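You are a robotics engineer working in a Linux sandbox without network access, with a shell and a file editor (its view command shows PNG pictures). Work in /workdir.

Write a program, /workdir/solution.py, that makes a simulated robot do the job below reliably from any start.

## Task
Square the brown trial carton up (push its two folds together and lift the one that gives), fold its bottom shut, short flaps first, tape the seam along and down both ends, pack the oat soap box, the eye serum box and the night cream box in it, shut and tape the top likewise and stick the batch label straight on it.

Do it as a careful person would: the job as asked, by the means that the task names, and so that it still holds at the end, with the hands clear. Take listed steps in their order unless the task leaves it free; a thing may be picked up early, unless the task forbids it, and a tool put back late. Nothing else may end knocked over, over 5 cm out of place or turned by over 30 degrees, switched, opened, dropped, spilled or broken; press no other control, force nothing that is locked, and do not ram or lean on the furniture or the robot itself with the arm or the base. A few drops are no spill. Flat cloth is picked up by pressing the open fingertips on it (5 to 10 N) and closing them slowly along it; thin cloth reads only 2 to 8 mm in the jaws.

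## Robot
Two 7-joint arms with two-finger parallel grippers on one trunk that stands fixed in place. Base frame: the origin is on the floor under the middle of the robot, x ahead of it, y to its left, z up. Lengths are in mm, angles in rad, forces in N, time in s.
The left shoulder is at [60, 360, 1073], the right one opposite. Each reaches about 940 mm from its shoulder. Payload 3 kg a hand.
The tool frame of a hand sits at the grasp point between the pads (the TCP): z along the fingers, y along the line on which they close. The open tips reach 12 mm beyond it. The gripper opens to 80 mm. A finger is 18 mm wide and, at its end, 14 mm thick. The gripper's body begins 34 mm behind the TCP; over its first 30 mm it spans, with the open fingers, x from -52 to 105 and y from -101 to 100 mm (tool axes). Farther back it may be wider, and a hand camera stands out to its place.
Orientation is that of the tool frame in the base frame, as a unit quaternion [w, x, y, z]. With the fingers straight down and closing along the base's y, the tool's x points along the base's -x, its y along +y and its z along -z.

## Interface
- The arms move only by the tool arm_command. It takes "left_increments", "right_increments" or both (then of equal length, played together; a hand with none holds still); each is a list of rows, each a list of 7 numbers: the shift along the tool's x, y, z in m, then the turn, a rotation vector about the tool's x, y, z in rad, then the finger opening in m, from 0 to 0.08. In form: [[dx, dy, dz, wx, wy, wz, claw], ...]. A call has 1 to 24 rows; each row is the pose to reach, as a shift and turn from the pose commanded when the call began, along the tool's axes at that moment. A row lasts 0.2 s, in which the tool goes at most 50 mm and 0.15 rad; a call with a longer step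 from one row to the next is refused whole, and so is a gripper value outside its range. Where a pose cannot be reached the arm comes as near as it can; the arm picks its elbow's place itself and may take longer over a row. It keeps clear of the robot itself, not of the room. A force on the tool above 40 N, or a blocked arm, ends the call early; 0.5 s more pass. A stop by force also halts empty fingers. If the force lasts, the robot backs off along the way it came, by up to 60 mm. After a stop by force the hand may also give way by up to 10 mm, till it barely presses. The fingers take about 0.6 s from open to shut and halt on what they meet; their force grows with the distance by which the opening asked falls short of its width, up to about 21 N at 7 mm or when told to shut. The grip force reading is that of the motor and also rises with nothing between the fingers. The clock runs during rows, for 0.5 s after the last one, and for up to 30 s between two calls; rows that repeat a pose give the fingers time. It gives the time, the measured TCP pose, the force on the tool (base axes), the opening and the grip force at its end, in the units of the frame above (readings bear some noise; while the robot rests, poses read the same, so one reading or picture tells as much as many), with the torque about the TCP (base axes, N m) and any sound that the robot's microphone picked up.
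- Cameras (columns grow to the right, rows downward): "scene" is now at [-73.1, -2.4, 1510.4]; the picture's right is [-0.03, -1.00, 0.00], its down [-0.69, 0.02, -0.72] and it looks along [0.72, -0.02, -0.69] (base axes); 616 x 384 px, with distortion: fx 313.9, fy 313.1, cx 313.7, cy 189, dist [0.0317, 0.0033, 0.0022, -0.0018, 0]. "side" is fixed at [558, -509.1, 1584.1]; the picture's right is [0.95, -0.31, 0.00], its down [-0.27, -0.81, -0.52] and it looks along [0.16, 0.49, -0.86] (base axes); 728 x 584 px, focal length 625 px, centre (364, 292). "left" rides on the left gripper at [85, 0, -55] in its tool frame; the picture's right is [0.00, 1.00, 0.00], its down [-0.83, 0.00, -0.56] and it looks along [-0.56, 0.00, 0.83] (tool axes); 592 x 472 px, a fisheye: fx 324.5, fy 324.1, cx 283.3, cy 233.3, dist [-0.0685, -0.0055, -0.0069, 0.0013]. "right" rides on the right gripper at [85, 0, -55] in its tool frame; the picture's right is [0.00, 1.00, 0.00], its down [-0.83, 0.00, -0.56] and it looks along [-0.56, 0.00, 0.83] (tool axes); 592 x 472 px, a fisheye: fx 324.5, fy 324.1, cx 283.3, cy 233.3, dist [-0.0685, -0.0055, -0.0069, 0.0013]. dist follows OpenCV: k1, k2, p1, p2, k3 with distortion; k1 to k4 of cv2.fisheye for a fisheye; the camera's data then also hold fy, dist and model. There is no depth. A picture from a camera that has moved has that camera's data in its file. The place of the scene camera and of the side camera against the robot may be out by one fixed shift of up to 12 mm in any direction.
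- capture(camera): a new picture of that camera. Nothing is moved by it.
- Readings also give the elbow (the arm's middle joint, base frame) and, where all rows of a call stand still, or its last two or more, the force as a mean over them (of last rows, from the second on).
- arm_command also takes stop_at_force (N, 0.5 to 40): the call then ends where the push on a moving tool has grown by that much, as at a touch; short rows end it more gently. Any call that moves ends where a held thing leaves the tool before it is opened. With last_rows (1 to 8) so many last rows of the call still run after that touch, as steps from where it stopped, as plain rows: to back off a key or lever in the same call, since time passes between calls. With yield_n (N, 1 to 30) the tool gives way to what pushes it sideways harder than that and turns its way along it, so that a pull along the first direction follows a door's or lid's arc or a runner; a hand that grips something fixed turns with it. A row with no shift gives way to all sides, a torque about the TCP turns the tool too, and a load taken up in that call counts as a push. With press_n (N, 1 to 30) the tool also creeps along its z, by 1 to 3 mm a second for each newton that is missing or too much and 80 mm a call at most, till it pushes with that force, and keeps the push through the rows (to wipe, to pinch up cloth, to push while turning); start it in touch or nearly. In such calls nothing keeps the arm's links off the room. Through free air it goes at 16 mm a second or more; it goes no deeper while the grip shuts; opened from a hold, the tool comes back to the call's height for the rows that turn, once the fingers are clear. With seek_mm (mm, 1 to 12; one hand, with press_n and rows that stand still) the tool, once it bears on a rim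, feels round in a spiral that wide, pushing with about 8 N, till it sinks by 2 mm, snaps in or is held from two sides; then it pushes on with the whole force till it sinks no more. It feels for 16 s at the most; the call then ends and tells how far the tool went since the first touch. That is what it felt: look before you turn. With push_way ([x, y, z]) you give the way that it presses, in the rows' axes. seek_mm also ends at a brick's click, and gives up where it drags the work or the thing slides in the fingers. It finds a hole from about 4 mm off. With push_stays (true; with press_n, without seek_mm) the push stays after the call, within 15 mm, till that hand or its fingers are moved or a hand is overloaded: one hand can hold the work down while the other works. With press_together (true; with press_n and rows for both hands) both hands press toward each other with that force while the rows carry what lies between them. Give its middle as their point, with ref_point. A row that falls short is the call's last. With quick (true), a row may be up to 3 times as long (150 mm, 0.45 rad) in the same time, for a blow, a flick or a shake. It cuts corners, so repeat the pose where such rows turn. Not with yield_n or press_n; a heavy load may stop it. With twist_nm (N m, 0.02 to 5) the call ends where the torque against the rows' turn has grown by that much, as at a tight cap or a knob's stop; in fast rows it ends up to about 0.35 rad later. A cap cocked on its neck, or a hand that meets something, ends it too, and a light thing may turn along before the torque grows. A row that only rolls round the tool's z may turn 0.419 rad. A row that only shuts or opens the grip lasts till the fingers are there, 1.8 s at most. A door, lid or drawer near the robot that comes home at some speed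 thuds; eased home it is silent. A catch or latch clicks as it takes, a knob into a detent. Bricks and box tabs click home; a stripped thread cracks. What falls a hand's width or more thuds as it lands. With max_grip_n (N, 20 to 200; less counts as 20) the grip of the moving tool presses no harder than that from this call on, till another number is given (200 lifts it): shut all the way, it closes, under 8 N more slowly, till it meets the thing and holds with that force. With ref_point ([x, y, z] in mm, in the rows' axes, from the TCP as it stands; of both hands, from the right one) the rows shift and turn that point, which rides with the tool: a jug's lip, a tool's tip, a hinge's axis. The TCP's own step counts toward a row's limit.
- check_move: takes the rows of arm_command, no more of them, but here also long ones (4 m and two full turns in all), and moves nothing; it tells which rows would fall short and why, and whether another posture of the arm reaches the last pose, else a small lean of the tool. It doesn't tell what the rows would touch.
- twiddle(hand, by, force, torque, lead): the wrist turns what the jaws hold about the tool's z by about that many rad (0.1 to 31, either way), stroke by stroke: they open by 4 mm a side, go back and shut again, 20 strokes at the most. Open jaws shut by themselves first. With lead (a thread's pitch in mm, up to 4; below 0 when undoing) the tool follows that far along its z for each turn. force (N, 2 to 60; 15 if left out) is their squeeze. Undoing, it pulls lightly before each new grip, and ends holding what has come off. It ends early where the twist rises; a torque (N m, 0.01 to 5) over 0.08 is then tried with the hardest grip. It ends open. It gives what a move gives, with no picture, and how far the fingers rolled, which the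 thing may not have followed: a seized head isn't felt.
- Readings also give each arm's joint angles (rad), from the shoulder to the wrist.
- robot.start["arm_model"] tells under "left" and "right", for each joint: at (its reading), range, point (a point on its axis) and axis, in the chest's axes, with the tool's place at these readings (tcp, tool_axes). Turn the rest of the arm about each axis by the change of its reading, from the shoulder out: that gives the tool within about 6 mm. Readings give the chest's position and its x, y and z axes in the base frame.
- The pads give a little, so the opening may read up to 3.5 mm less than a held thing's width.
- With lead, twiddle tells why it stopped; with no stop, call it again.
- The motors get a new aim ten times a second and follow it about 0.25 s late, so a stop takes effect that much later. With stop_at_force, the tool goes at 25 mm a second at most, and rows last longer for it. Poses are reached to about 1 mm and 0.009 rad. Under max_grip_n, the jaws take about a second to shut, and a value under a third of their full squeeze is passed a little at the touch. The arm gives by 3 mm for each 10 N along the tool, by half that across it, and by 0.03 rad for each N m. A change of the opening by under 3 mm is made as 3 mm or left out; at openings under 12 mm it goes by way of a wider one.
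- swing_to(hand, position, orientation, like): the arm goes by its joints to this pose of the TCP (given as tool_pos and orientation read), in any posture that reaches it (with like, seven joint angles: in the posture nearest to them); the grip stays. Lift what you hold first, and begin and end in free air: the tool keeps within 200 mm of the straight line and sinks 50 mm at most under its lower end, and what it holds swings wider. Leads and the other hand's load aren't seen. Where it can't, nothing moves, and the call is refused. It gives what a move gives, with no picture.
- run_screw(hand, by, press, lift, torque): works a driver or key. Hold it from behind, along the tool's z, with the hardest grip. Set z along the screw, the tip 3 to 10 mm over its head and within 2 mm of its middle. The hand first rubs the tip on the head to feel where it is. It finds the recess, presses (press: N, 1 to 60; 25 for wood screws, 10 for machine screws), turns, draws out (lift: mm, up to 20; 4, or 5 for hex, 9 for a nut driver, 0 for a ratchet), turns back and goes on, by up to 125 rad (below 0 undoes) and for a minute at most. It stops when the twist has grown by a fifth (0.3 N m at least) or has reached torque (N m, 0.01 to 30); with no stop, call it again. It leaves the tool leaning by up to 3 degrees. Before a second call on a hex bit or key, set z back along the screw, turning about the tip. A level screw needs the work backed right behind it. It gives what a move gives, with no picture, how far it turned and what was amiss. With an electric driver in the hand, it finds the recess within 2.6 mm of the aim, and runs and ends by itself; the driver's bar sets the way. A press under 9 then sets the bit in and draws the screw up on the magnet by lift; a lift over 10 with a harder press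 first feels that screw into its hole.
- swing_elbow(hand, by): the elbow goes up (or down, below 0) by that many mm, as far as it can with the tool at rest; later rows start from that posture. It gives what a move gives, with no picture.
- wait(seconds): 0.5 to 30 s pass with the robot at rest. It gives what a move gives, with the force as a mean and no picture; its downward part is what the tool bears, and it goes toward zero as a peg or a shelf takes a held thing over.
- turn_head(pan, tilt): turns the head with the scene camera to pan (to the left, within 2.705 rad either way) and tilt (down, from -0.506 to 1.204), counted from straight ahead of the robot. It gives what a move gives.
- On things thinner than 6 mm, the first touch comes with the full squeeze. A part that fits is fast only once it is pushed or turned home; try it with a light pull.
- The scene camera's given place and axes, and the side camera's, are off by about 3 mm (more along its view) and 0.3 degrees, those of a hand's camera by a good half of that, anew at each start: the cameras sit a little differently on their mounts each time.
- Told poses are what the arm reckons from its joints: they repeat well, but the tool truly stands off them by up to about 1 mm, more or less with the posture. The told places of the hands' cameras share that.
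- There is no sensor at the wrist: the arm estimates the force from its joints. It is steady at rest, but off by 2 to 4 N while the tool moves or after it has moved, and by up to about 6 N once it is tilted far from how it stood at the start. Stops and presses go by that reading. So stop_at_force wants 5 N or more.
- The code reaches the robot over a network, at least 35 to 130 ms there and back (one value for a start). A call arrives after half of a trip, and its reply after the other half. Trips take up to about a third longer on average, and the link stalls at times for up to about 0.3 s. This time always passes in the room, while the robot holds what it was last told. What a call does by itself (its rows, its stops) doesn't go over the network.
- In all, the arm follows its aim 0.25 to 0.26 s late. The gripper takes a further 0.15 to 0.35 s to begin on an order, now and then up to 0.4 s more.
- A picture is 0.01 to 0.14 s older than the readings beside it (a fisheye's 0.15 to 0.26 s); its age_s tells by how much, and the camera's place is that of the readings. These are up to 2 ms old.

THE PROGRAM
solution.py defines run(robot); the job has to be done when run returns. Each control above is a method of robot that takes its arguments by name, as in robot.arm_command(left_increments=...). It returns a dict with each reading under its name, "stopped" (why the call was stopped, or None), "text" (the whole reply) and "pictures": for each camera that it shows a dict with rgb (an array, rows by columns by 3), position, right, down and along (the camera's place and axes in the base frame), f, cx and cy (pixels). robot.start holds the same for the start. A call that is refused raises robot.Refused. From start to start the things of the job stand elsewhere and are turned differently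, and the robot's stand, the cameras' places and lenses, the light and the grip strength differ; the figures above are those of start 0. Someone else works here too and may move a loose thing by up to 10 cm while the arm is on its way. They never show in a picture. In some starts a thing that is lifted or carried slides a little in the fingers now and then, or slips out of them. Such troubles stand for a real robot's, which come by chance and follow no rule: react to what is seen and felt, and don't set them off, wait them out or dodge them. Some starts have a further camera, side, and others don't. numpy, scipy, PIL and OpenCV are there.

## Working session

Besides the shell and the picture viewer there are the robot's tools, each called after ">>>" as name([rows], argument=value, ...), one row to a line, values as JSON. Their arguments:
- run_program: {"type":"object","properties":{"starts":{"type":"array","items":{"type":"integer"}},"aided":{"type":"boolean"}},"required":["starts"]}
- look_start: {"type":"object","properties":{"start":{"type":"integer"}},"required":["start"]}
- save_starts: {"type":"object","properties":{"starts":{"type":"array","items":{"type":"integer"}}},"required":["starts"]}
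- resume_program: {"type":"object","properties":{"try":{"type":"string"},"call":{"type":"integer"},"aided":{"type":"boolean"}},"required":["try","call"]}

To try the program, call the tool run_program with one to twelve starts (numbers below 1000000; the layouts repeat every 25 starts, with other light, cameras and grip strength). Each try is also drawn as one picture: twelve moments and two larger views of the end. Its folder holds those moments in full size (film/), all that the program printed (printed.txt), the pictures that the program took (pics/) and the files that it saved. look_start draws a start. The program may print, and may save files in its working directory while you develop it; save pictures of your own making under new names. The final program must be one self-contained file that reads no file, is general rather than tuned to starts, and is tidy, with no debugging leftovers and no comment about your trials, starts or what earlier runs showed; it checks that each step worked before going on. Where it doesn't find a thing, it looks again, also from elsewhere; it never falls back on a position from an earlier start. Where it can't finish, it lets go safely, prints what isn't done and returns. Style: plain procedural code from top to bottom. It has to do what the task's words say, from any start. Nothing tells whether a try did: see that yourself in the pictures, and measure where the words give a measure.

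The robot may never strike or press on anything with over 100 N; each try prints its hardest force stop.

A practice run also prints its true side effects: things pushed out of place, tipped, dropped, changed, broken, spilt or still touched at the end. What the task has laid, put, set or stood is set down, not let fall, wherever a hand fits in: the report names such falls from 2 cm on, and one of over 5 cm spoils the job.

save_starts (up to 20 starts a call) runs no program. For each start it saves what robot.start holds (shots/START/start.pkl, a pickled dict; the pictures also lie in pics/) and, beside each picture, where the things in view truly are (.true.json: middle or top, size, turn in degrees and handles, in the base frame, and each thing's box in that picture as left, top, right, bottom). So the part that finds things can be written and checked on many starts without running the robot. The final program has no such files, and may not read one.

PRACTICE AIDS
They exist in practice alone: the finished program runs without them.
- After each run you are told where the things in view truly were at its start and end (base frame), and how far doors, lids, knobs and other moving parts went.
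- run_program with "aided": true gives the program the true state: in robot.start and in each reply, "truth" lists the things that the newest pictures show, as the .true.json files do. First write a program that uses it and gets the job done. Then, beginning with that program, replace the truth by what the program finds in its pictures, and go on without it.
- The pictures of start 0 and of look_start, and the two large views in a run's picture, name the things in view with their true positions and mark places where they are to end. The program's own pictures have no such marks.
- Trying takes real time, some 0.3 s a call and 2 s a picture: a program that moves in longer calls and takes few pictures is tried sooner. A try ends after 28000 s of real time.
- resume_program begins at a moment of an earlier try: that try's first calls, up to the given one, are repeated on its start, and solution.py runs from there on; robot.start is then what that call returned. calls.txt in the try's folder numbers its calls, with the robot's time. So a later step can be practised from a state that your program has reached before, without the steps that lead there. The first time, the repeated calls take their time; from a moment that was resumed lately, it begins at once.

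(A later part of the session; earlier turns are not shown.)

```bash
cd /workdir/src && cat b_vision.py
```

```text
# ---------------------------------------------------------------- seeing

def project(picture, points):
    """Pixel places (column, row) of points, and whether they lie in the picture."""
    d = points - picture["position"]
    x, y, z = d @ picture["right"], d @ picture["down"], d @ picture["along"]
    k = picture.get("dist", np.zeros(5))
    if picture.get("model") == "fisheye":
        r = np.maximum(np.hypot(x, y), 1e-9)
        a = np.minimum(np.arctan2(r, z), 1.4)
        scale = a * (1 + k[0] * a**2 + k[1] * a**4 + k[2] * a**6 + k[3] * a**8) / r
        u, v = x * scale, y * scale
        clear = (a < 0.93) & (v < 0.24)      # inside the lens's circle and above the hand's own fingers
    else:
        x, y = np.clip(x / np.maximum(z, 1e-3), -3, 3), np.clip(y / np.maximum(z, 1e-3), -3, 3)
        r2 = x * x + y * y
        scale = 1 + k[0] * r2 + k[1] * r2**2 + k[4] * r2**3
        u = x * scale + 2 * k[2] * x * y + k[3] * (r2 + 2 * x * x)
        v = y * scale + k[2] * (r2 + 2 * y * y) + 2 * k[3] * x * y
        clear = z > 0
    column, row = picture["f"] * u + picture["cx"], picture.get("fy", picture["f"]) * v + picture["cy"]
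    rows, columns = picture["rgb"].shape[:2]
    return column, row, clear & (column >= 1) & (column < columns - 2) & (row >= 1) & (row < rows - 2)


def colours_at(picture, points):
    column, row, seen = project(picture, points)
    return cv2.remap(picture["rgb"], column.astype(np.float32), row.astype(np.float32), cv2.INTER_LINEAR), seen


def snapshot(camera):
    """A new picture, with the colour that the grey table has in it."""
    if camera != "scene":
        pause(0.5)
    picture = dict(S["robot"].capture(camera=camera)["pictures"][camera])
    if camera == "right":
        picture["position"] = picture["position"] - S["aim"]["right"][1] @ S["camera error"]
    return with_grey(picture)


def with_grey(picture):
    xs, ys = np.meshgrid(np.arange(610, 900, 4.0), np.arange(-550, 850, 4.0))
    rgb, seen = colours_at(picture, np.dstack([xs, ys, np.full_like(xs, TABLE)]))
    rgb = rgb[seen & (rgb.min(2) > 70)].astype(float)
    tint = 1 - rgb.min(1) / rgb.max(1)
    dull = rgb[tint <= np.percentile(tint, 10) + 0.08] if len(rgb) > 200 else np.full((1, 3), 150.0)
    picture["grey"] = np.median(dull, axis=0)
    return picture


def chart(picture, origin, across, along, size, grain):
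    """The picture redrawn on a plane round origin: columns run across, rows along, grain mm to a cell."""
    us, vs = [np.arange(-half, half + grain / 2, grain) for half in size]
    points = origin + us[None, :, None] * across + vs[:, None, None] * along
    rgb, seen = colours_at(picture, points)
    rgb = (cv2.GaussianBlur(rgb.astype(np.float32), (0, 0), 0.8) + 4) / (picture["grey"] + 4)
    return {"eye": vec(*picture["position"]), "points": points, "seen": seen, "grain": grain, "across": across,
            "along": along, "light": rgb.mean(2), "red": np.log(rgb[..., 0] / rgb[..., 1]),
            "yellow": np.log(rgb[..., 1] / rgb[..., 2])}


def from_above(picture, middle, size, grain, z=TABLE):
    """A chart of the level plane z, round the place where middle shows against that plane."""
    eye = vec(*picture["position"])
    return chart(picture, eye + (middle - eye) * (z - eye[2]) / (middle[2] - eye[2]), X, Y, size, grain)


def tinted(view, colour):
    red, yellow, lit = view["red"], view["yellow"], view["seen"] & (view["light"] > 0.16)
    return lit & {"brown": (red * 0.5 + yellow * 0.87 > 0.22) & (yellow > 0.15) & (red > 0.05),
                  "orange": (red > 0.2) & (red - 0.5 * yellow > 0.1) & (yellow > 0.08),
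                  "teal": (red < -0.2) & (yellow > 0.3 * red),
                  "purple": (yellow < -0.17) & (red > 0.06),
                  "blue": (yellow < -0.12) & (red < -0.07) & (yellow < 0.45 * red),
                  "pale": (np.hypot(red, yellow) > 0.09) & (view["light"] > 1.05),
                  "grey": np.hypot(red, yellow) < 0.15,
                  "white": (np.hypot(red, yellow) < 0.2) & (view["light"] > 1.2)}[colour]


def patches(view, mask, join=0.0, least=100.0):
    """The parts of a mask, largest first; those less than join apart count as one."""
    mask = cv2.morphologyEx(mask.astype(np.uint8), cv2.MORPH_OPEN, np.ones((2, 2), np.uint8))
    size = 2 * int(join / view["grain"] / 2) + 1
    count, labels = cv2.connectedComponents(
        cv2.dilate(mask, cv2.getStructuringElement(cv2.MORPH_ELLIPSE, (size, size))))
    areas = np.bincount(labels[mask > 0], minlength=count) * view["grain"] ** 2
    return [(labels == k) & (mask > 0) for k in np.argsort(-areas) if k and areas[k] >= least]


def filled(mask):
    """The convex outline of a mask, filled."""
    hull = cv2.convexHull(cv2.findNonZero(mask.astype(np.uint8)))
    return cv2.fillConvexPoly(np.zeros(mask.shape, np.uint8), hull, 1) > 0


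def raised(view, point, z):
    """Where the line of sight through a point of a chart passes the height z."""
    return view["eye"] + (point - view["eye"]) * (z - view["eye"][2]) / (point[2] - view["eye"][2])


def shadow(view, parts):
    """The cells of a chart that convex parts, each given by its corners, would hide."""
    eye, corner = view["eye"], view["points"][0, 0]
    normal = np.cross(view["across"], view["along"])
    image = np.zeros(view["seen"].shape, np.uint8)
    for part in parts:
        d = part - eye
        d = eye - corner + d * ((corner - eye) @ normal / (d @ normal))[:, None]
        cells = np.clip(np.column_stack([d @ view["across"], d @ view["along"]]) / view["grain"], -9000, 9000)
        cv2.fillConvexPoly(image, cv2.convexHull(np.round(cells * 16).astype(np.int32)), 255, cv2.LINE_AA, 4)
    return cv2.erode(image, np.ones((3, 3), np.uint8)) / np.float32(510) + image / np.float32(510)


def fit(view, mask, trusted, shape, guess, blurs=(12, 5, 2)):
    """The numbers for which shape(*numbers) best covers a mask, and the share of the two that then agrees."""
    numbers, target = vec(*guess), mask.astype(np.float32)
    for blur in blurs:
        def misfit(values):
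            return cv2.GaussianBlur((shadow(view, shape(*values)) - target) * trusted, (0, 0),
                                    blur / view["grain"])[::2, ::2].ravel()
        for _ in range(8):
            now = misfit(numbers)
            slopes = np.column_stack([(misfit(numbers + d) - now) / 0.7 for d in 0.7 * np.eye(len(numbers))])
            change = -np.linalg.solve(slopes.T @ slopes + 1e-3 * np.eye(len(numbers)), slopes.T @ now)
            numbers += change / max(1.0, np.abs(change).max() / (2 * blur))
            if np.abs(change).max() < 0.04 * blur:
                break
    drawn = shadow(view, shape(*numbers)) > 0.5
    return numbers, (drawn & mask & trusted).sum() / max(1, ((drawn | mask) & trusted).sum())


def block(x, y, yaw, size, bottom=TABLE):
    """The corners of an upright block."""
    return np.array([vec(x, y, bottom + c * size[2]) + heading(yaw) * a * size[0] + heading(yaw + 90) * b * size[1]
                     for a in (-0.5, 0.5) for b in (-0.5, 0.5) for c in (0, 1)])


def over_table(view, margin=8.0):
    points = view["points"]
    return view["seen"] & (points[..., 0] > S["front"] + margin) & (points[..., 1] > S["edge"] + margin)


def look_down(hand, p, height, way=180.0):
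    """A picture of the hand's camera from above p, or from as near to there as the arm reaches."""
    travel(hand, drawn_in(hand, (level(p, height), facing(way))), height)
    return snapshot(hand)


def overview(picture):
    return chart(picture, vec(760, 150, TABLE), X, Y, (300, 800), 3.0)


def table_edges(picture):
    """The x of the table's front edge and the y of its right edge."""
    view = overview(picture)
    bare = tinted(view, "grey") & (view["light"] > 0.6)
    xs, ys = view["points"][0, :, 0], view["points"][:, 0, 1]
    rise = np.cumsum(bare[(ys > -330) & (ys < 620)].mean(0)[::-1] - 0.22)[::-1]
    front = xs[np.argmax(rise)]
    rise = np.cumsum(bare[ys < 0][:, (xs > front + 20) & (xs < front + 300)].mean(1)[::-1] - 0.4)[::-1]
    return front, ys[np.argmax(rise)]


def spot_box(picture, name):
    """Roughly where a box lies, from a picture of the whole table; None if it does not show."""
    colour, size = BOXES[name]
    view = overview(picture)
    mask = tinted(view, colour) & over_table(view, -10) & (view["points"][..., 0] < 990)
    found = [raised(view, view["points"][part].mean(0), TABLE + 0.8 * size[2]) for part in patches(view, mask, 30, 400)]
    found = [p for p in found if p[1] < S["edge"] + 750]
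    return found[0] if found else None


def locate_box(picture, name, near):
    """A box as (middle of its foot, azimuth of its length, size as it lies); None if it does not show in full."""
    colour, (length, width, height) = BOXES[name]
    view = from_above(picture, level(near, TABLE + height), (200, 200), 1.25)
    found = patches(view, tinted(view, colour) & over_table(view, -30), 36, 300)
    if not found:
        return None
    parts = cv2.connectedComponents((found[0] | tinted(view, "pale")).astype(np.uint8))[1]
    mask = filled(np.isin(parts, parts[found[0]]))
    middle = raised(view, view["points"][mask].mean(0), TABLE + height / 2)
    (_, _), (a, b), slant = cv2.minAreaRect(cv2.findNonZero(mask.astype(np.uint8)))
    tries = []
    for size, doubt in (((length, width, height), 0.0), ((length, height, width), 0.03)):
        for more in (0, 45, 90, 135) if length == width else (90 * (a < b),):
            (x, y, yaw), share = fit(view, mask, view["seen"], lambda x, y, yaw: [block(x, y, yaw, size)],
                                     (*middle[:2], slant + more), (5, 2))
            if view["seen"][shadow(view, [block(x, y, yaw, size)]) > 0.5].mean() > 0.9:
                tries.append((share - doubt, (vec(x, y, TABLE), yaw, size)))
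        if tries and max(share for share, _ in tries) > 0.9:
            break
    share, box = max(tries, key=lambda result: result[0], default=(0, None))
    return box if share > 0.8 else None


def carton_mask(view, near, within):
    """The brown patch that is the carton, with its holes and slits closed."""
    around = np.linalg.norm(view["points"][..., :2] - near[:2], axis=2) < within
    brown = (tinted(view, "brown") & over_table(view) & around).astype(np.uint8)
    size = 2 * int(4 / view["grain"]) + 1
    brown = cv2.morphologyEx(brown, cv2.MORPH_CLOSE, np.ones((size, size), np.uint8))
    found = patches(view, brown, 0, 8000)
    if not found:
        return None
    outline = cv2.findContours(found[0].astype(np.uint8), cv2.RETR_EXTERNAL, cv2.CHAIN_APPROX_SIMPLE)[0]
    return cv2.drawContours(np.zeros(brown.shape, np.uint8), outline, -1, 1, -1) > 0


def locate_flat(picture):
    """The middle of the flat carton and the azimuth from its right fold to its left; None if it does not show."""
    view = overview(picture)
    mask = carton_mask(view, vec(720, S["edge"] + 550), 520)
    if mask is None:
        return None
    middle = view["points"][mask].mean(0)
    slant = wrap(cv2.minAreaRect(cv2.findNonZero(mask.astype(np.uint8)))[2], 90) + 90
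    view = chart(picture, middle, X, Y, (230, 260), 2.0)
    mask = carton_mask(view, middle, 260)
    if mask is None:
        return None
    size = (FLAT, WALL + 2 * FLAP - 1, 8)
    (x, y, yaw), share = fit(view, mask, over_table(view), lambda x, y, yaw: [block(x, y, yaw, size)],
                             (*middle[:2], slant))
    return (vec(x, y, TABLE), yaw) if share > 0.9 else None


def look_from(hand, eye, way=0.0, tilt=-21.0):
    """A picture taken with the hand's camera at eye; by default it looks straight down."""
    r = facing(way, tilt)
    pose = drawn_in(hand, (eye - r @ vec(85, 0, -55), r))
    travel(hand, pose, max(pose[0][2] - 60, S["clear"]))
    return snapshot(hand)


def fit_carton(picture, corners, guess):
    """Fits the outline of corners(x, y, ...) to that of the carton against the bare table, as fit() does."""
    view = chart(picture, vec(720, guess[1], TABLE), X, Y, (180, 380), 1.6)
    trusted = over_table(view, 14) & (view["points"][..., 0] < 872) & (view["points"][..., 1] > S["edge"] + 115)
    found = patches(view, tinted(view, "brown") & trusted, 8, 8000)
    if not found:
        return guess, 0.0
    mask = filled(found[0])
    middle = raised(view, view["points"][mask].mean(0), corners(*guess)[:, 2].max() - 20)
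    start = guess[:2] if np.linalg.norm(middle[:2] - guess[:2]) < 45 else middle[:2]
    numbers, share = fit(view, mask, trusted, lambda *values: [corners(*values)], (*start, *guess[2:]), (24, 10, 4, 2))
    print("    fit", numbers, round(share, 3))  #DEV
    return numbers, share


def lying_tube(x, y, yaw, angle):
    """The corners of the open carton on its side, its end walls at an angle to the table."""
    lean = (WIDTH * cos(angle) / 2) * heading(yaw)
    bottom = block(x, y, yaw, (LENGTH + CARD - 1, WALL + 2 * FLAP - 4, 0))
    return np.vstack([bottom + lean, bottom - lean + UP * (WIDTH * sin(angle) + CARD)])


def lying_carton(x, y, yaw):
    """The corners of the carton on its side, with its bottom shut and its open top toward the robot."""
    return block(*(vec(x, y, 0) + (FLAP - CARD) / 2 * heading(yaw + 90))[:2], yaw,
                 (LENGTH + CARD, WALL + FLAP + 1, WIDTH + CARD))


def standing_carton(x, y, yaw, hinge, long, short):
    """The corners of the carton on one end, with the long and short flaps at its other end bent in by these angles."""
    return np.vstack([block(x, y, yaw, (LENGTH + CARD, WIDTH + CARD, hinge - TABLE)),
                      block(x, y, yaw, (LENGTH - 1, WIDTH + CARD - 2 * FLAP * sin(long), 0), hinge + FLAP * cos(long)),
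                      block(x, y, yaw, (LENGTH + CARD - 2 * FLAP * sin(short), WIDTH - 5, 0), hinge - 4 + FLAP * cos(short))])


def tape_shows(picture, middle, across, along, reach):
    """Whether a band on both sides of a line is redder than the card beside it, up to reach from the middle."""
    view = chart(picture, middle, across, along, (56, reach), 2.0)
    beside = np.median(np.hstack([view["red"][:, :9], view["red"][:, -9:]]), axis=1)
    bands = np.minimum(view["red"][:, 21:24].mean(1), view["red"][:, 33:36].mean(1))
    print(f"    tape seen {view['seen'].mean():.2f} min {(bands - beside).min():.2f} med {np.median(bands - beside):.2f}")  #DEV
    return np.mean(bands - beside > 0.05) > 0.92


def blue_parts(x, y, yaw):
    """The corners of the tape gun's handle and hub; (x, y) is where the hand takes the handle."""
    hub = vec(x, y, TABLE + 55) + 88 * heading(yaw) + 25.5 * heading(yaw + 90)
    return [block(*(vec(x, y, 0) - 37 * heading(yaw))[:2], yaw, (127, 21, 30), TABLE + 16),
            np.array([hub + 36 * heading(way) for way in range(0, 360, 20)])]


def locate_gun(picture):
    """Where the tape gun's handle is to be taken, and its azimuth toward the roll; None if it does not show."""
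    view = chart(picture, vec(750, S["edge"] + 900, TABLE + 50), X, Y, (260, 380), 1.25)
    mask = tinted(view, "blue")
    parts = [filled(part) for part in patches(view, mask, 4, 1500)[:4]]
    for hub, handle in itertools.permutations(parts, 2):
        p, q = view["points"][hub].mean(0), view["points"][handle].mean(0)
        stretch = [max(size) / min(size) for size in (cv2.minAreaRect(cv2.findNonZero(part.astype(np.uint8)))[1]
                                                      for part in (hub, handle))]
        if stretch[0] < 1.6 < stretch[1] and 100 < np.linalg.norm(p - q) < 160:
            yaw = azimuth(p - q) - 11.5
            (x, y, yaw), share = fit(view, hub | handle, view["seen"], blue_parts,
                                     (*(q + 37 * heading(yaw))[:2], yaw), (5, 2))
            print("    gun", vec(x, y, yaw), round(share, 2), true("blue tape gun"))  #DEV
            if share > 0.6:
                return vec(x, y, TABLE), yaw
    return None


def label_in(view, way):
    """The middle of the label in a level chart and the azimuth of its blue end, which is roughly way; or None."""
    for part in patches(view, tinted(view, "white"), 0, 2000)[:4]:
        outline = cv2.findContours(part.astype(np.uint8), cv2.RETR_EXTERNAL, cv2.CHAIN_APPROX_SIMPLE)[0]
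        solid = cv2.drawContours(np.zeros(part.shape, np.uint8), outline, -1, 1, -1)
        mask = cv2.morphologyEx(solid, cv2.MORPH_OPEN, cv2.getStructuringElement(cv2.MORPH_ELLIPSE, (13, 13))) > 0
        if mask.any():
            _, (a, b), slant = cv2.minAreaRect(cv2.findNonZero(mask.astype(np.uint8)))
            *middle, z = view["points"][filled(mask)].mean(0)
            (x, y, yaw), share = fit(view, filled(mask), view["seen"], lambda x, y, yaw: [block(x, y, yaw, (100, 76, 0), z)],
                                     (*middle, way + wrap(slant + 90 * (a < b) - way, 180)), (4, 2))
            print("    white", vec(x, y, yaw), round(share, 2), true("batch label"))  #DEV
            if share > 0.85:
                return vec(x, y, z) + 7 * heading(yaw), yaw
    return None


def locate_label(picture):
    """The middle of the label on its feeder and the azimuth from its free end inward; None if it does not show."""
    return label_in(chart(picture, vec(700, S["edge"] + 870, FEEDER_TOP), X, Y, (220, 220), 1.0), 0.0)
```

```bash
cd /workdir/src && cat c_boxes.py z_run.py overlay.py mk.py
```

```text
# ---------------------------------------------------------------- the three boxes

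def survey():
    """Finds the table's edges and, roughly, the boxes."""
    rest(*HANDS)
    S["last"] = S["robot"].turn_head(pan=0.0, tilt=0.8)
    picture = snapshot("scene")
    S["front"], S["edge"] = table_edges(picture)
    need(480 < S["front"] < 680 and S["edge"] < -250, "the table's edges were not found")
    print("   table", S["front"], S["edge"])  #DEV
    for name, (_, size) in BOXES.items():
        near = spot_box(picture, name)
        if near is not None:
            S["boxes"][name] = level(near, TABLE), 0.0, size


def note_box(picture, name, near):
    box = locate_box(picture, name, near)
    if box is not None:
        S["boxes"][name] = box
    print("    box", name, box and (box[0][:2], round(box[1]), box[2][1]), "true", true(name))  #DEV
    return box


def find_box(name):
    """Looks for a box where it was last, then where the head sees it, then all over the table's right part."""
    sweep = [vec(x, S["edge"] + y, TABLE) for y in (120, 300, 480) for x in (660, 820)]
    for near in [S["boxes"].get(name, [None])[0], "head", *sweep]:
        if isinstance(near, str):
            rest("right")
            near = spot_box(snapshot("scene"), name)
        if near is not None and note_box(look_down("right", near, S["clear"]), name, near):
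            return S["boxes"][name]
    raise RuntimeError(f"the {name} was not found")


def other_boxes(name):
    carton = [(*S["carton"], (LENGTH, WIDTH + 100, 178))] if "carton" in S else []
    return [box for other, box in S["boxes"].items() if other != name] + carton


def opening_for(box):
    return min(80.0, box[2][1] + 24)


def clearance(name, pose):
    """The room that the open right hand has at a pose, to the table and to the other boxes."""
    points = hand_points(pose, opening_for(S["boxes"][name]))
    return min(room(points, other_boxes(name)), 2 * (points[:, 2].min() - TABLE))


def grasps(name):
    """Ways to take a box across its width, the handiest first, as (pose, the same pose with the pads upright)."""
    p, yaw, size = S["boxes"][name]
    found = []
    for way, tilt, aside, off in itertools.product(yaw + np.arange(0, 360, 90 if size[0] == size[1] else 180),
                                                   range(-40, 31, 10), range(-18, 19, 6), (0, -0.25, 0.25)):
        at = p + UP * (size[2] - 9 + 0.1 * abs(tilt)) + heading(way) * off * size[0]
        pose = at, turned(heading(way), aside) @ facing(way, tilt)
        if can_take("right", pose) and can_take("right", drawn_back(pose, 110)):
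            spare = clearance(name, pose)
            cost = abs(tilt) / 4 + abs(aside) + 24 * abs(off) + abs(roll_of("right", pose)[0]) / 30
            found += [(cost + 3 * max(0, 12 - spare), pose, (at, facing(way, tilt)))] * int(spare > 2)
    return [(pose, upright) for _, pose, upright in sorted(found, key=lambda entry: entry[0])]


def holds_box(name):
    return abs(gap("right") - S["boxes"][name][2][1] + 1.5) < 4.5


def take_box(name, choose):
    """Picks a box up with the grasp that choose() names. Returns what choose() planned, or None if it failed."""
    box = S["boxes"][name]
    for _ in range(3):
        plan = choose(name)
        if plan is None:
            return None
        travel("right", drawn_back(plan[0], 110), S["clear"], claw=opening_for(box))
        before, box = box, note_box(snapshot("right"), name, box[0])
        if box is None:
            return None
        if np.linalg.norm(box[0] - before[0]) < 15 and abs(wrap(box[1] - before[1], 90)) < 10:
            break
    plan = choose(name)
    if plan is None:
        return None
    travel("right", drawn_back(plan[0], 60), 0, step=20)
    if not feel("right", plan[0][0], 7):
        attempt({"right": [plan[0]]}, claw=box[2][1] - 7)
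        if holds_box(name) and not attempt({"right": [(plan[0][0] + 48 * UP, plan[0][1])]}, step=12):
            if holds_box(name):
                print("    grip", S["last"]["right_gripper_force"])  #DEV
                S["held"]["right"] = name, plan[0]
                return plan
    release_box(name)
    return None


def release_box(name):
    S["held"]["right"] = None
    move("right", claw=opening_for(S["boxes"][name]))
    move("right", drawn_back(S["aim"]["right"], 110)[0], step=25)


def outward(p):
    """The azimuth from the right shoulder to a place. A hand that tilts along it need not spin its wrist."""
    return azimuth(p - shoulder("right"))


def parking(name):
    """A grasp for a box and the pose that sets it down in a row along the table's right edge."""
    p, yaw, size = S["boxes"][name]
    body = lattice(-size[0] / 2, size[0] / 2, -size[1] / 2, size[1] / 2, 0, size[2])
    places = [vec(x, S["edge"] + 62, TABLE) for x in np.arange(S["front"] + 65, 930, 10)]
    places = sorted((place for place in places if room(body + place, other_boxes(name)) > 18),
                    key=lambda place: abs(place[0] - S["front"] - PARKED[name]))
    for pose, (at, upright) in grasps(name):
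        way = azimuth(upright[:, 0])
        for place in places:
            for turn in (turned(UP, outward(place) + 180 - way), turned(UP, outward(place) - way)):
                put = place + turn @ (at - p), turn @ upright
                if can_take("right", put) and clearance(name, put) > 8:
                    return pose, put, place
    return None


def park_box(name):
    """Moves a box to the row along the table's right edge. Tells whether it lies there."""
    plan = take_box(name, parking)
    if plan:
        _, put, place = plan
        print("    park", name, plan[0][0], "lean", plan[0][1][:, 2] * 57, "->", place)  #DEV
        if not attempt({"right": route("right", (put[0] + 15 * UP, put[1]), put[0][2] + 48)}, step=25):
            attempt({"right": [(put[0] - 2 * UP, put[1])]}, step=5, stop_at_force=6)
            S["boxes"][name] = place, outward(place), S["boxes"][name][2]
        release_box(name)
    p, yaw, size = note_box(snapshot("right"), name, S["boxes"][name][0]) or find_box(name)
    return abs(p[1] - S["edge"] - 62) < 15 and abs(wrap(yaw - outward(p), 90 if size[0] == size[1] else 180)) < 15


def park_boxes():
    """Sets the boxes aside, so that the carton has room."""
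    for name in BOXES:
        find_box(name)
    waiting = sorted(BOXES, key=lambda name: S["boxes"][name][0][1])
    for _ in range(12):
        name = waiting.pop(0)
        if not park_box(name):
            waiting.append(name)
        if not waiting:
            return rest("right")
    raise RuntimeError("the boxes could not be set aside")


# ---------------------------------------------------------------- the job

def begin(robot):
    S.update(robot=robot, last=robot.start, chest=vec(*robot.start["chest position"]), sounds=[], boxes={}, clear=940.0)
    S.update({"camera error": np.zeros(3), "held": dict.fromkeys(HANDS)})
    S["aim"] = {hand: measured(hand) for hand in HANDS}
    S["claw"] = dict.fromkeys(HANDS, 80.0)


def stand_back():
    """Lets go of the carton, puts back the gun or a box that a hand carries and takes the hands out of the way."""
    if S["held"]["left"] == "gun" and gap("left") < 15:
        S["held"]["left"] = None
    if S["held"]["right"] and not holds_box(S["held"]["right"][0]):
        S["held"]["right"] = None
    if S["held"]["left"] == "gun":
        lay_gun_down()
    for hand in HANDS:
        p, r = S["aim"][hand]
        if not S["held"][hand]:
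            attempt({hand: [(p, r)]}, claw=max(S["claw"][hand], 16))
        p = p - 25 * r[:, 2] * (r[2, 2] > -0.5 and not S["held"][hand])
        attempt({hand: [(p, r), (level(p, max(p[2] + 70, 1010)), r)]}, step=15)
    if S["held"]["right"]:
        name, (p, r) = S["held"]["right"]
        travel("right", (p + 40 * UP, r), 975, step=25)
        feel("right", p)
        release_box(name)
    rest(*HANDS)


def persist(step, *values):
    """Does a step; where it fails, the hands stand back and it is begun again, three times in all."""
    for tries_left in (2, 1, 0):
        try:
            return step(*values)
        except (RuntimeError, S["robot"].Refused) as trouble:
            print("    TROUBLE", step.__name__, trouble, D["n"]); peek("trouble")  #DEV
            if STRICT: raise KeyError  #DEV
            if not tries_left:
                raise
            stand_back()


def give_up():
    """Lets go of everything and takes the hands clear, as far as that can be done."""
    try:
        stand_back()
        if S["held"]["left"] == "label":
            put_label_back()
            rest("left")
    except (RuntimeError, S["robot"].Refused) as trouble:
        print(f"The hands could not be taken clear: {trouble}.")


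def run(robot):
    begin(robot)
    steps = [("find the table", survey),
             ("set the boxes aside", park_boxes),
             ("square the carton", square_carton),
             ("turn it bottom up", turn_bottom_up),
             ("open out its bottom", open_out, BOTTOM_UP),
             ("fold the bottom shut", fold_flaps, BOTTOM_UP),
             ("tape the bottom", tape_shut, BOTTOM_UP),
             ("slide the carton clear", place_in_the_open, BOTTOM_UP),
             ("turn it upright", turn_upright),
             ("open out its top", open_out, UPRIGHT),
             *[(f"pack the {name}", pack, name) for name in STOWED],
             ("fold the top shut", fold_flaps, UPRIGHT),
             ("tape the top", tape_shut, UPRIGHT),
             ("slide the carton clear", place_in_the_open, UPRIGHT),
             ("lay the label on", lay_label, UPRIGHT + 1.5),
             ("press the label down", press_label, UPRIGHT + 1.5),
             ("put the tape gun back", return_gun),
             ("take the hands clear", rest, *HANDS)]
    for done, (_, step, *values) in enumerate(steps):
        if not FIRST <= done < LAST: continue  #DEV
        mark(f"s{done}"); print(f"STEP {done} {_} @{D['n']} t={S['last']['time_s']:.0f}")  #DEV
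        try:
            persist(step, *values)
        except (RuntimeError, robot.Refused) as trouble:
            print(f"Stopped: {trouble}. Not done: {', '.join(what for what, *_ in steps[done:])}.")
            return give_up()
    print("The carton is packed, taped and labelled.")


# ================= DEV OVERLAY =================
import pickle, base64, copy, zlib, traceback, time as _time, sys as _sys
np.set_printoptions(precision=1, suppress=True, linewidth=200)
D = {"n": 0, "marks": [], "T": {}, "depth": 0}
class Proxy:
    def __init__(self, robot): self._r = robot; self.start = robot.start; self.Refused = robot.Refused
    def __getattr__(self, name):
        f = getattr(self._r, name)
        def call(**k):
            r = f(**k)
            D["n"] += 1
            if name == "capture":
                T = r.get("truth") or []
                if isinstance(T, dict): T = T["things"]
                D["new"] = {t["name"].replace("brown trial carton", "").strip() or "C": t for t in T}
                D["T"].update(D["new"])
                D.setdefault("truths", []).append((D["n"], k["camera"], D["new"]))
            else:
                open("joints.txt", "a").write(f"{D['n']} {name} " + " | ".join(f"{np.array(r[h + '_tool_pos'])} {np.round(np.degrees(r[h + '_joint angles'])).astype(int)} {np.round(r[h + '_elbow']).astype(int)}" for h in HANDS) + "\n")
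                for l in r["text"].split("\n"):
                    if l.startswith("heard") and "rip" not in l: print("   **", D["n"], l[:100])
                if r.get("stopped") and "changed by as much" not in r["stopped"]: print("   !!", D["n"], r["stopped"][:150])
                if "out of reach" in r["text"]: print("   !!", D["n"], [l[:200] for l in r["text"].split("\n") if "out of reach" in l])
            return r
        return call
def mark(name):
    D["marks"].append((name, D["n"], zlib.compress(pickle.dumps({k: v for k, v in S.items() if k not in ("robot", "last")}))))
def traced(name):
    f = globals()[name]
    def g(*a, **k):
        mark(name); print("  " * D["depth"] + f"> {name} @{D['n']} t={S['last']['time_s']:.0f}")
        D["depth"] += 1
        try: return f(*a, **k)
        finally: D["depth"] -= 1
    globals()[name] = g
def show(tag="", hands=HANDS):
    for h in ([hands] if isinstance(hands, str) else hands):
        p, R = measured(h)
        print(f"    [{tag}] @{D['n']} {h[0]} {p} e{p - S['aim'][h][0]} F{force(h)} g{gap(h)}")
def roller():
    m, yaw = S["carton"]; A = turned(UP, yaw)
    f = lambda pose: (pose[0] + pose[1] @ turned(Y, S.get('cocked', 0)) @ ROLLER - level(m, 0)) @ A
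    p, R = measured('left'); rot = Rotation.from_matrix(S['aim']['left'][1].T @ R).as_rotvec()[2] / 0.03
    print(f"    roller @{D['n']} {f(measured('left'))} e {f(measured('left')) - f(S['aim']['left'])} F {(force('left') @ A)[[0, 2]]} M {vec(*S['last']['left_moment']) @ R[:, 2]:.2f} T {rot:.2f} g{gap('left')} R {(force('right') @ A)[[0, 2]]} {''.join(s[0] for s in S['sounds'])}")
def gun_in_hand():
    S["robot"].capture(camera="scene")
    t = D["new"].get("blue tape gun"); p, R = measured("left")
    print("        gun in hand", t and (vec(*t["centre"]) - p) @ R, t and [(vec(*h) - p) @ R for h in t.get("handles", [])], t and t.get("handles") and "droop %.1f" % np.degrees((((vec(*t["centre"]) - vec(*t["handles"][0])) @ R)[2] + 0.7) / 94))
def peek(tag="", *cams):
    if not PEEK: return
    for cam in cams or (("side",) if D.get("side") else ("scene",)):
        if cam != "side" or D.get("side"): S["robot"].capture(camera=cam)
    said(tag)
def said(tag=""):
    d = D.get("new", {})
    short = lambda n: "".join(w[0] for w in n.split()[:2])
    text = " ".join(f"{short(n)}={t['now']:.0f}" for n, t in sorted(d.items()) if "now" in t)
    for a, b in (("left wall", "right wall"),):
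        if a in d and b in d:
            p, q = np.array(d[a]["centre"]), np.array(d[b]["centre"]); text += f" | mid {(p + q) / 2} az {azimuth(p - q):.1f}"
    text += "".join(f" | {n} {t.get('centre', t.get('top'))} y{t['yaw']:.0f} t{t.get('tilt')}" for n, t in d.items() if n in ("C", "inside"))
    if d: print(f"    T {tag} @{D['n']}", text)
def true(name):
    t = D.get("new", {}).get(name)
    return t and (t.get("centre"), t.get("yaw"), t.get("tilt"))
for _n in TRACE: 
    if _n in globals(): traced(_n)
_run = run
STRICT = False; DROP = False; FIRST, LAST = 0, 99
def go_on(first, last=99):
    global FIRST, LAST, begin
    FIRST, LAST = first, last
    keep, begin = begin, lambda robot: None
    try: _run(S["robot"])
    finally: begin = keep
def run(robot):
    t0 = _time.time()
    out = _sys.stdout; _sys.stdout = open("log.txt", "w", buffering=1)
    robot = Proxy(robot)
    D["side"] = "side" in robot.start.get("pictures", {})
    try:
        if SAVED:
            D["n"], D["side"], blob = pickle.loads(base64.b64decode(SAVED))
            S.update(pickle.loads(zlib.decompress(blob))); S.update(robot=robot, last=robot.start)
            if "left_tool_pos" not in S["last"]: pause(0.5)
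        elif CODE: begin(robot)
        if CODE: exec(CODE, globals())
        else: _run(robot)
    except Exception:
        print("DEV EXC", D["n"], "".join(traceback.format_exc().splitlines(True)[-7:]))
    finally:
        mark("end")
        pickle.dump((D["side"], D["marks"], D.get("truths")), open("state.pkl", "wb"))
        print(f"END @{D['n']} t={S['last'].get('time_s')} real={_time.time() - t0:.0f}")
        _sys.stdout.close(); _sys.stdout = out
        print("".join(l[:200] for l in open("log.txt").readlines()[-2:]))
#!/usr/bin/env python3
"""mk.py final | mk.py dev [CODE] [RUN MARK[#k]] ; env PEEK=0 turns dev pictures off"""
import sys, glob, pickle, base64, re, os, py_compile
parts = sorted(glob.glob('/workdir/src/[a-z]_*.py'))
text = "".join(open(p).read() for p in parts)
if sys.argv[1] == 'final':
    text = "".join(l for l in text.splitlines(True) if not l.rstrip().endswith('#DEV'))
else:
    code = sys.argv[2] if len(sys.argv) > 2 else ""
    saved = None
    if len(sys.argv) > 3:
        folder = glob.glob(f'/workdir/runs/{sys.argv[3]}*')[0]
        side, marks, _ = pickle.load(open(glob.glob(folder + '/**/state.pkl', recursive=True)[0], 'rb'))
        name, _, k = sys.argv[4].partition('#')
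        m = [m for m in marks if m[0] == name][int(k or 0)]
        saved = base64.b64encode(pickle.dumps((m[1], side, m[2]))).decode()
        print("resume", os.path.basename(folder), "call", m[1])
    trace = open('/workdir/src/trace.txt').read().split()
    text += f"\nSAVED = {saved!r}\nCODE = {code!r}\nTRACE = {trace!r}\nPEEK = {os.environ.get('PEEK', '1') == '1'}\n" + open('/workdir/src/overlay.py').read()
open('/workdir/solution.py', 'w').write(text)
py_compile.compile('/workdir/solution.py', doraise=True)
```

```bash
cd /workdir/runs && for d in 083_start104 083_start12 083_start14 083_start21 083_start102 083_start106 083_start113 083_start122 083_start0 083_start101; do echo "== $d"; grep -E "^\[?(pressed|lift|held|let)|\[(pressed|lift|held|let)" $d/printed.txt | head -8 | cut -c1-230; done
```

```text
== 083_start104
== 083_start12
== 083_start14
== 083_start21
== 083_start102
== 083_start106
== 083_start113
== 083_start122
== 083_start0
== 083_start101
```

```bash
cd /workdir/runs && for d in 083_start104 083_start12 083_start14 083_start21 083_start102 083_start106 083_start113 083_start122 083_start0 083_start101; do echo "== $d"; grep -E "\[(pressed|lift|held)" $d/log.txt | sed -n '1,2p;9,12p' | cut -c1-200; done; grep -n -A12 "> pop_open" 083_start104/log.txt | head -5; sed -n '/> pop_open/,/TROUBLE/p' 083_start104/log.txt | head -40 | cut -c1-200
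```

```text
== 083_start104
    [pressed] @92 l [706.  176.9 742.5] e[ 2.2 12.9 -0.3] F[ 3.  24.5  2. ] g44.0
    [pressed] @92 r [ 698.2 -210.4  745.4] e[0. 0. 0.] F[  0.1 -25.5   0.2] g44.0
    [lift] @96 l [704.3 168.3 742.3] e[ 0.5  4.3 -0.5] F[0.9 9.2 0.3] g44.0
    [lift] @96 r [ 697.8 -184.8  841. ] e[0. 0. 0.] F[ 1.1 -6.3  2. ] g44.0
== 083_start12
    [pressed] @80 l [702.8 118.2 742.5] e[ 2.7 13.6 -0.4] F[-0.2 24.   2.7] g44.0
    [pressed] @80 r [ 699.1 -268.6  745. ] e[0. 0. 0.] F[  0.2 -26.7   1.8] g44.0
    [lift] @84 l [700.8 109.5 742.4] e[ 0.7  4.9 -0.5] F[-0.6  9.7  0.9] g44.0
    [lift] @84 r [ 698.3 -242.6  841. ] e[0. 0. 0.] F[ 0.5 -5.7  3.7] g44.0
    [held] @86 l [700.2 107.8 746.4] e[ 0.1  0.3 -0.3] F[-1.1  1.   0. ] g44.0
    [held] @86 r [ 698.  -197.2  864.5] e[-0.4  3.4 -1.6] F[ 0.7 -1.4  1.3] g44.0
== 083_start14
    [pressed] @79 l [729.3  83.1 742.9] e[ 3.2 13.8 -0.5] F[-1.7 23.8  2.8] g44.0
    [pressed] @79 r [ 727.2 -303.4  745.2] e[0. 0. 0.] F[ -0.2 -25.5  -1.8] g44.0
    [lift] @83 l [727.4  74.7 743. ] e[ 1.3  5.4 -0.4] F[ 0.6 10.4 -0.1] g44.0
    [lift] @83 r [ 726.9 -277.2  840.9] e[0. 0. 0.] F[-0.4 -6.7  0.4] g44.0
    [held] @85 l [726.2  73.1 746.5] e[ 0.1  0.4 -0.2] F[-1.4  0.3 -2. ] g44.0
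    [held] @85 r [ 726.5 -231.9  864.5] e[-0.2  3.5 -1.6] F[ 0.2 -1.6 -1.7] g44.0
== 083_start21
    [pressed] @89 l [706.1  84.7 742.1] e[ 3.3 14.1 -0.5] F[-0.3 24.6  2.8] g44.0
    [pressed] @89 r [ 701.9 -302.9  745.1] e[0. 0. 0.] F[  0.6 -26.8   3.8] g44.3
    [lift] @93 l [703.9  75.7 742. ] e[ 1.1  5.1 -0.6] F[ 0.5 10.2  0.5] g44.0
    [lift] @93 r [ 701.2 -276.9  841. ] e[0. 0. 0.] F[ 1.3 -8.6  4.9] g44.3
    [held] @95 l [702.4  74.5 746.6] e[ 0.1  0.8 -0.1] F[ 0.2  1.6 -2.5] g44.0
    [held] @95 r [ 700.6 -231.3  864.3] e[-0.5  3.1 -1.8] F[ 0.5 -1.4  2. ] g44.3
== 083_start102
    [pressed] @80 l [704.5  82.5 742.2] e[ 3.  13.  -0.5] F[-0.5 23.   3.8] g44.0
    [pressed] @80 r [ 701.9 -305.1  744.7] e[0. 0. 0.] F[  1.8 -26.7   0.6] g44.0
    [lift] @84 l [702.6  73.8 742.1] e[ 1.1  4.3 -0.6] F[-0.2  8.5  1.4] g44.0
    [lift] @84 r [ 701.7 -279.1  840.6] e[0. 0. 0.] F[ 1.6 -7.1  2.6] g43.8
    [held] @86 l [701.2  71.9 746.4] e[ 0.3  0.1 -0.3] F[ 0.6  2.6 -0.8] g44.0
    [held] @86 r [ 701.  -233.   864.6] e[-0.3  3.3 -1.5] F[ 2.  -4.   0.9] g44.0
== 083_start106
    [pressed] @79 l [707.3  83.8 742.5] e[ 3.3 13.4 -0.6] F[ 0.6 24.3  3. ] g43.9
    [pressed] @79 r [ 699.9 -302.8  745.1] e[0. 0. 0.] F[  1.1 -25.    0.2] g44.2
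    [lift] @83 l [705.   74.8 742.5] e[ 1.   4.4 -0.6] F[0.6 8.7 0.8] g43.9
    [lift] @83 r [ 699.4 -277.5  840.5] e[0. 0. 0.] F[ 0.5 -8.6  2.4] g44.2
    [held] @85 l [703.5  73.3 746.3] e[ 0.4  0.4 -0.4] F[-0.4  3.4 -1.5] g44.2
    [held] @85 r [ 699.5 -232.8  864.8] e[-0.3  2.4 -1.3] F[-0.1 -2.7 -1.9] g44.2
== 083_start113
    [pressed] @87 l [737.6 186.9 742.3] e[ 1.9 13.1 -0.4] F[-0.4 22.3  2.6] g44.0
    [pressed] @87 r [ 733.2 -199.5  745.1] e[0. 0. 0.] F[  0.  -26.5   0. ] g44.2
    [lift] @91 l [736.  178.7 742.1] e[ 0.3  4.9 -0.6] F[-0.1 11.2  0.3] g44.0
    [lift] @91 r [ 731.9 -173.8  840.4] e[0. 0. 0.] F[ 0.6 -6.6  2. ] g44.0
    [held] @93 l [736.1 177.2 746.4] e[ 0.6  0.5 -0.3] F[-0.7  1.9 -1.8] g44.0
    [held] @93 r [ 731.3 -128.2  865.1] e[-0.5  3.1 -1. ] F[-0.4 -2.1 -0.7] g44.2
== 083_start122
    [pressed] @81 l [744.4  84.6 743.2] e[ 3.1 13.2 -0.2] F[ 0.1 23.1  3. ] g43.9
    [pressed] @81 r [ 737.2 -302.1  745. ] e[0. 0. 0.] F[ -2.  -26.1   0. ] g44.4
    [lift] @85 l [741.8  75.8 743. ] e[ 0.5  4.4 -0.4] F[0.3 7.4 2.1] g43.9
    [lift] @85 r [ 737.6 -275.8  840.9] e[0. 0. 0.] F[ 0.7 -7.2  2.2] g44.4
    [held] @87 l [741.9  74.2 746.7] e[ 0.6  0.4 -0. ] F[-1.2  0.5 -1.5] g43.9
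    [held] @87 r [ 737.1 -231.2  864.8] e[-0.2  3.  -1.3] F[-1.4 -4.3  0.2] g44.4
== 083_start0
    [pressed] @92 l [703.9  82.8 742.5] e[ 2.8 12.8 -0.5] F[-1.2 22.6  4.5] g44.1
    [pressed] @92 r [ 702.  -303.8  744.3] e[0. 0. 0.] F[ -0.9 -26.7  -0.1] g44.5
    [lift] @96 l [702.1  73.8 742.4] e[ 1.   3.8 -0.6] F[-0.4  9.6  2.2] g44.1
    [lift] @96 r [ 701.4 -278.5  839.8] e[0. 0. 0.] F[-1.5 -6.3  1.7] g44.5
    [held] @98 l [701.3  71.9 746.7] e[ 0.6  0.1 -0. ] F[-0.6  1.8  0.1] g44.1
    [held] @98 r [ 700.6 -233.8  865.2] e[-0.6  2.5 -0.9] F[ 0.4 -3.4  0.7] g44.3
== 083_start101
    [pressed] @87 l [704.2 124.7 742.1] e[ 2.3 13.1 -0.6] F[ 0.6 24.2  2.5] g43.9
    [pressed] @87 r [ 699.9 -263.2  744.9] e[0. 0. 0.] F[ -0.5 -26.5   0.4] g44.2
    [lift] @91 l [702.  116.1 742.1] e[ 0.1  4.5 -0.6] F[ 0.3 11.3  1.3] g43.9
    [lift] @91 r [ 699.6 -237.2  840.7] e[0. 0. 0.] F[ 0.5 -8.   1.5] g44.2
    [held] @93 l [701.6 114.5 746.9] e[-0.1  0.4  0.2] F[ 0.3  2.3 -2.3] g44.2
    [held] @93 r [ 699.5 -191.2  865.1] e[-0.3  2.8 -1. ] F[-0.5 -2.6 -0.2] g44.2
35:> pop_open @85 t=148
36-    [table] @89 l [704.2 185.  742.3] e[0. 0. 0.] F[ 1.7  0.3 -0.8] g44.0
37-    [table] @89 r [ 696.3 -235.4  743.2] e[ 0.2 -0.  -0. ] F[0.5 0.1 1.3] g44.0
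38-    [in] @90 l [704.2 165.7 742.3] e[ 0.4  1.7 -0.5] F[ 1.9  4.4 -0.4] g44.0
39-    [in] @90 r [ 696.4 -222.3  745.3] e[ 0.  -1.9 -0.4] F[ 1.  -5.6 -1.1] g44.0
> pop_open @85 t=148
    [table] @89 l [704.2 185.  742.3] e[0. 0. 0.] F[ 1.7  0.3 -0.8] g44.0
    [table] @89 r [ 696.3 -235.4  743.2] e[ 0.2 -0.  -0. ] F[0.5 0.1 1.3] g44.0
    [in] @90 l [704.2 165.7 742.3] e[ 0.4  1.7 -0.5] F[ 1.9  4.4 -0.4] g44.0
    [in] @90 r [ 696.4 -222.3  745.3] e[ 0.  -1.9 -0.4] F[ 1.  -5.6 -1.1] g44.0
    [pressed] @92 l [706.  176.9 742.5] e[ 2.2 12.9 -0.3] F[ 3.  24.5  2. ] g44.0
    [pressed] @92 r [ 698.2 -210.4  745.4] e[0. 0. 0.] F[  0.1 -25.5   0.2] g44.0
    [lift] @93 l [706.1 178.4 742.3] e[ 2.3 14.4 -0.5] F[ 1.8 27.2  2. ] g44.0
    [lift] @93 r [ 698.  -206.4  771.8] e[0. 0. 0.] F[  0.6 -26.2   2.1] g44.0
    [lift] @94 l [705.8 178.4 742.2] e[ 2.  14.4 -0.6] F[ 1.9 27.5  2.8] g44.0
    [lift] @94 r [ 698.8 -198.1  800.4] e[0. 0. 0.] F[  0.  -27.4   7.3] g44.0
    [lift] @95 l [704.7 170.1 742.5] e[ 0.9  6.1 -0.3] F[ 2.  12.9  0.2] g44.0
    [lift] @95 r [ 698.  -197.1  820.5] e[0. 0. 0.] F[ 0.2 -9.8  1.6] g44.0
    [lift] @96 l [704.3 168.3 742.3] e[ 0.5  4.3 -0.5] F[0.9 9.2 0.3] g44.0
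    [lift] @96 r [ 697.8 -184.8  841. ] e[0. 0. 0.] F[ 1.1 -6.3  2. ] g44.0
   !! 97 stopped in row 7 (right hand): the force on the tool passed its limit at 40 N (the readings are from after the stop); the commanded pose is now the me
    TROUBLE square_carton a move was stopped (stopped in row 7 (right hand): the force on the tool passed its limit at 40 N (the readings are from after the stop); the commanded pose is now the measur
```

```bash
cd /workdir/runs && cat 083_start104/joints.txt | sed -n '/^85 /,/^99 /p' | cut -c1-220; echo; cat 083_start113/joints.txt | sed -n '/^86 /,/^94 /p' | cut -c1-220; echo;  cat 083_start12/joints.txt | sed -n '/^83 /,/^87 /p' | cut -c1-220; sed -n '/TROUBLE/,$p' 083_start104/log.txt | head -30 | cut -c1-220; grep -n "^9[5-9]" 083_start104/calls.txt | cut -c1-200
```

```text
86 arm_command [736.4 179.5 742.1] [  3  55  14  86 -18  41 -66] [ 364  324 1187] | [ 731.8 -207.4  745. ] [  5  52   9  90 -12  39 -69] [ 358 -322 1201]
87 arm_command [737.6 186.9 742.3] [  3  55  14  86 -18  41 -66] [ 364  326 1188] | [ 733.2 -199.5  745.1] [  6  53   9  89 -13  39 -68] [ 358 -318 1199]
88 arm_command [737.7 188.2 742.6] [  3  55  14  86 -18  42 -66] [ 364  327 1188] | [ 732.7 -195.3  772. ] [  6  50  10  90 -12  41 -68] [ 351 -318 1215]
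89 arm_command [737.6 188.3 742.3] [  3  55  14  86 -18  41 -66] [ 364  327 1188] | [ 733.7 -186.7  801.3] [  6  47  10  91 -12  44 -68] [ 343 -317 1230]
90 arm_command [736.4 180.3 742. ] [  3  55  14  86 -18  41 -66] [ 364  324 1187] | [ 732.4 -186.4  819.7] [  5  45  11  92 -11  45 -68] [ 337 -319 1241]
91 arm_command [736.  178.7 742.1] [  3  55  14  86 -18  41 -66] [ 364  324 1187] | [ 731.9 -173.8  840.4] [  6  43  12  91 -11  47 -67] [ 331 -316 1249]
92 arm_command [736.1 177.4 746.4] [-17  60  33  90  -5  34 -85] [ 368  405 1171] | [ 731.2 -128.8  864.9] [  9  43  12  87 -11  51 -64] [ 328 -300 1250]
93 wait [736.1 177.2 746.4] [-17  60  33  90  -5  34 -85] [ 368  405 1171] | [ 731.3 -128.2  865.1] [  9  43  12  87 -11  51 -64] [ 328 -299 1250]
94 arm_command [736.1 177.2 746.8] [-17  60  33  90  -5  34 -85] [ 368  405 1171] | [ 730.6 -205.   779.8] [  4  48  11  92 -12  41 -69] [ 348 -326 1223]

83 arm_command [701.4 111.5 742.4] [ 10  53  14  90 -18  39 -58] [ 354  291 1198] | [ 699.  -255.4  819.8] [  1  37   8 104  -8  39 -75] [ 317 -342 1274]
84 arm_command [700.8 109.5 742.4] [ 10  53  14  89 -18  39 -58] [ 354  291 1197] | [ 698.3 -242.6  841. ] [  2  35   9 104  -8  41 -74] [ 309 -338 1284]
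85 arm_command [700.1 108.3 746.7] [-12  58  33  96  -6  28 -79] [ 367  378 1183] | [ 697.9 -197.3  864.2] [  5  34  10 102  -8  45 -70] [ 303 -324 1288]
86 wait [700.2 107.8 746.4] [-12  58  33  96  -6  28 -79] [ 367  378 1183] | [ 698.  -197.2  864.5] [  5  34  10 102  -8  45 -70] [ 303 -324 1288]
87 arm_command [700.5 108.3 747.1] [-12  58  33  96  -6  28 -79] [ 367  378 1183] | [ 697.8 -274.6  778.5] [  0  42   8 104  -9  35 -76] [ 331 -350 1254]
    TROUBLE square_carton a move was stopped (stopped in row 7 (right hand): the force on the tool passed its limit at 40 N (the readings are from after the stop); the commanded pose is now the measured one) 97
   ** 99 heard: thud
    fit [706.3  47.7  84.8  19.7] 0.973
    T  @110 lb=-1 | inside [666.0, 117.0, 808.0] y-96 tNone
> bend_square @110 t=204
    [flap] @114 l [591.3 133.6 747.2] e[-0.2  0.6  8.5] F[ 1.1 -1.6 21.7] g0.0
    [125] @119 l [591.3 133.7 747.4] e[-0.2  0.7  8.7] F[ 1.3 -1.9 22.6] g0.0
    [125] @119 r [708.7  76.  853.4] e[-0.1  0.1 -0.3] F[ 1.3 -0.7 -0.4] g44.0
    [128] @120 r [709.6  82.1 848.2] e[ 0.2  0.  -0.3] F[ 1.5  0.1 -0.8] g44.0
    [130] @121 r [710.1  85.4 845.2] e[ 0.4 -0.3 -0. ] F[ 1.1 -0.2 -1.1] g44.0
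    [132] @122 r [710.7  88.9 841.6] e[ 0.7 -0.3 -0.2] F[ 0.3 -0.2 -0.5] g44.0
    [134] @123 r [710.8  92.1 838. ] e[ 0.5 -0.5 -0.3] F[ 1.3 -0.9 -1.4] g44.0
    [136] @124 r [710.6  95.7 834.9] e[-0.  -0.1  0.3] F[ 0.2 -0.6 -0.5] g44.0
    [138] @125 r [710.6  98.2 830.2] e[-0.3 -0.8 -0.7] F[ 0.6 -0.5 -2.1] g44.0
    [140] @126 r [711.5 101.4 827. ] e[ 0.3 -0.6  0. ] F[ 1.4 -0.8 -2.2] g44.0
    [142] @127 r [711.7 104.4 823. ] e[ 0.3 -0.5  0. ] F[ 1.2 -0.2 -2.4] g44.0
    [144] @128 r [712.2 107.2 818.3] e[ 0.5 -0.5 -0.5] F[ 1.9 -0.2 -1.1] g44.0
    fit [710.6  44.8  81.8  20.5] 0.983
    T  @137 lb=-1 | inside [675.0, 116.0, 809.0] y-98 tNone
    TROUBLE square_carton the carton does not stay square 137
    fit [710.7  44.1  82.   18.8] 0.978
    T  @151 lb=-1 | inside [675.0, 116.0, 809.0] y-98 tNone
> bend_square @151 t=304
   !! 155 ['left hand out of reach, approached as far as the arm can: row 3 (row 3: joint 2, 5 at its end (1 is at the shoulder); short by 5.0 mm and 0.017 rad)']
    TROUBLE square_carton a move was stopped (out of reach) 155
Stopped: a move was stopped (out of reach). Not done: square the carton, turn it bottom up, open out its bottom, fold the bottom shut, tape the bottom, slide the carton clear, turn it upright, open out its top, pack the 
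END @163 t=334.5 real=361
95:95 173.8 s arm_command
96:96 176.0 s arm_command
97:97 177.8 s arm_command
98:98 178.6 s arm_command
99:99 182.9 s arm_command
```

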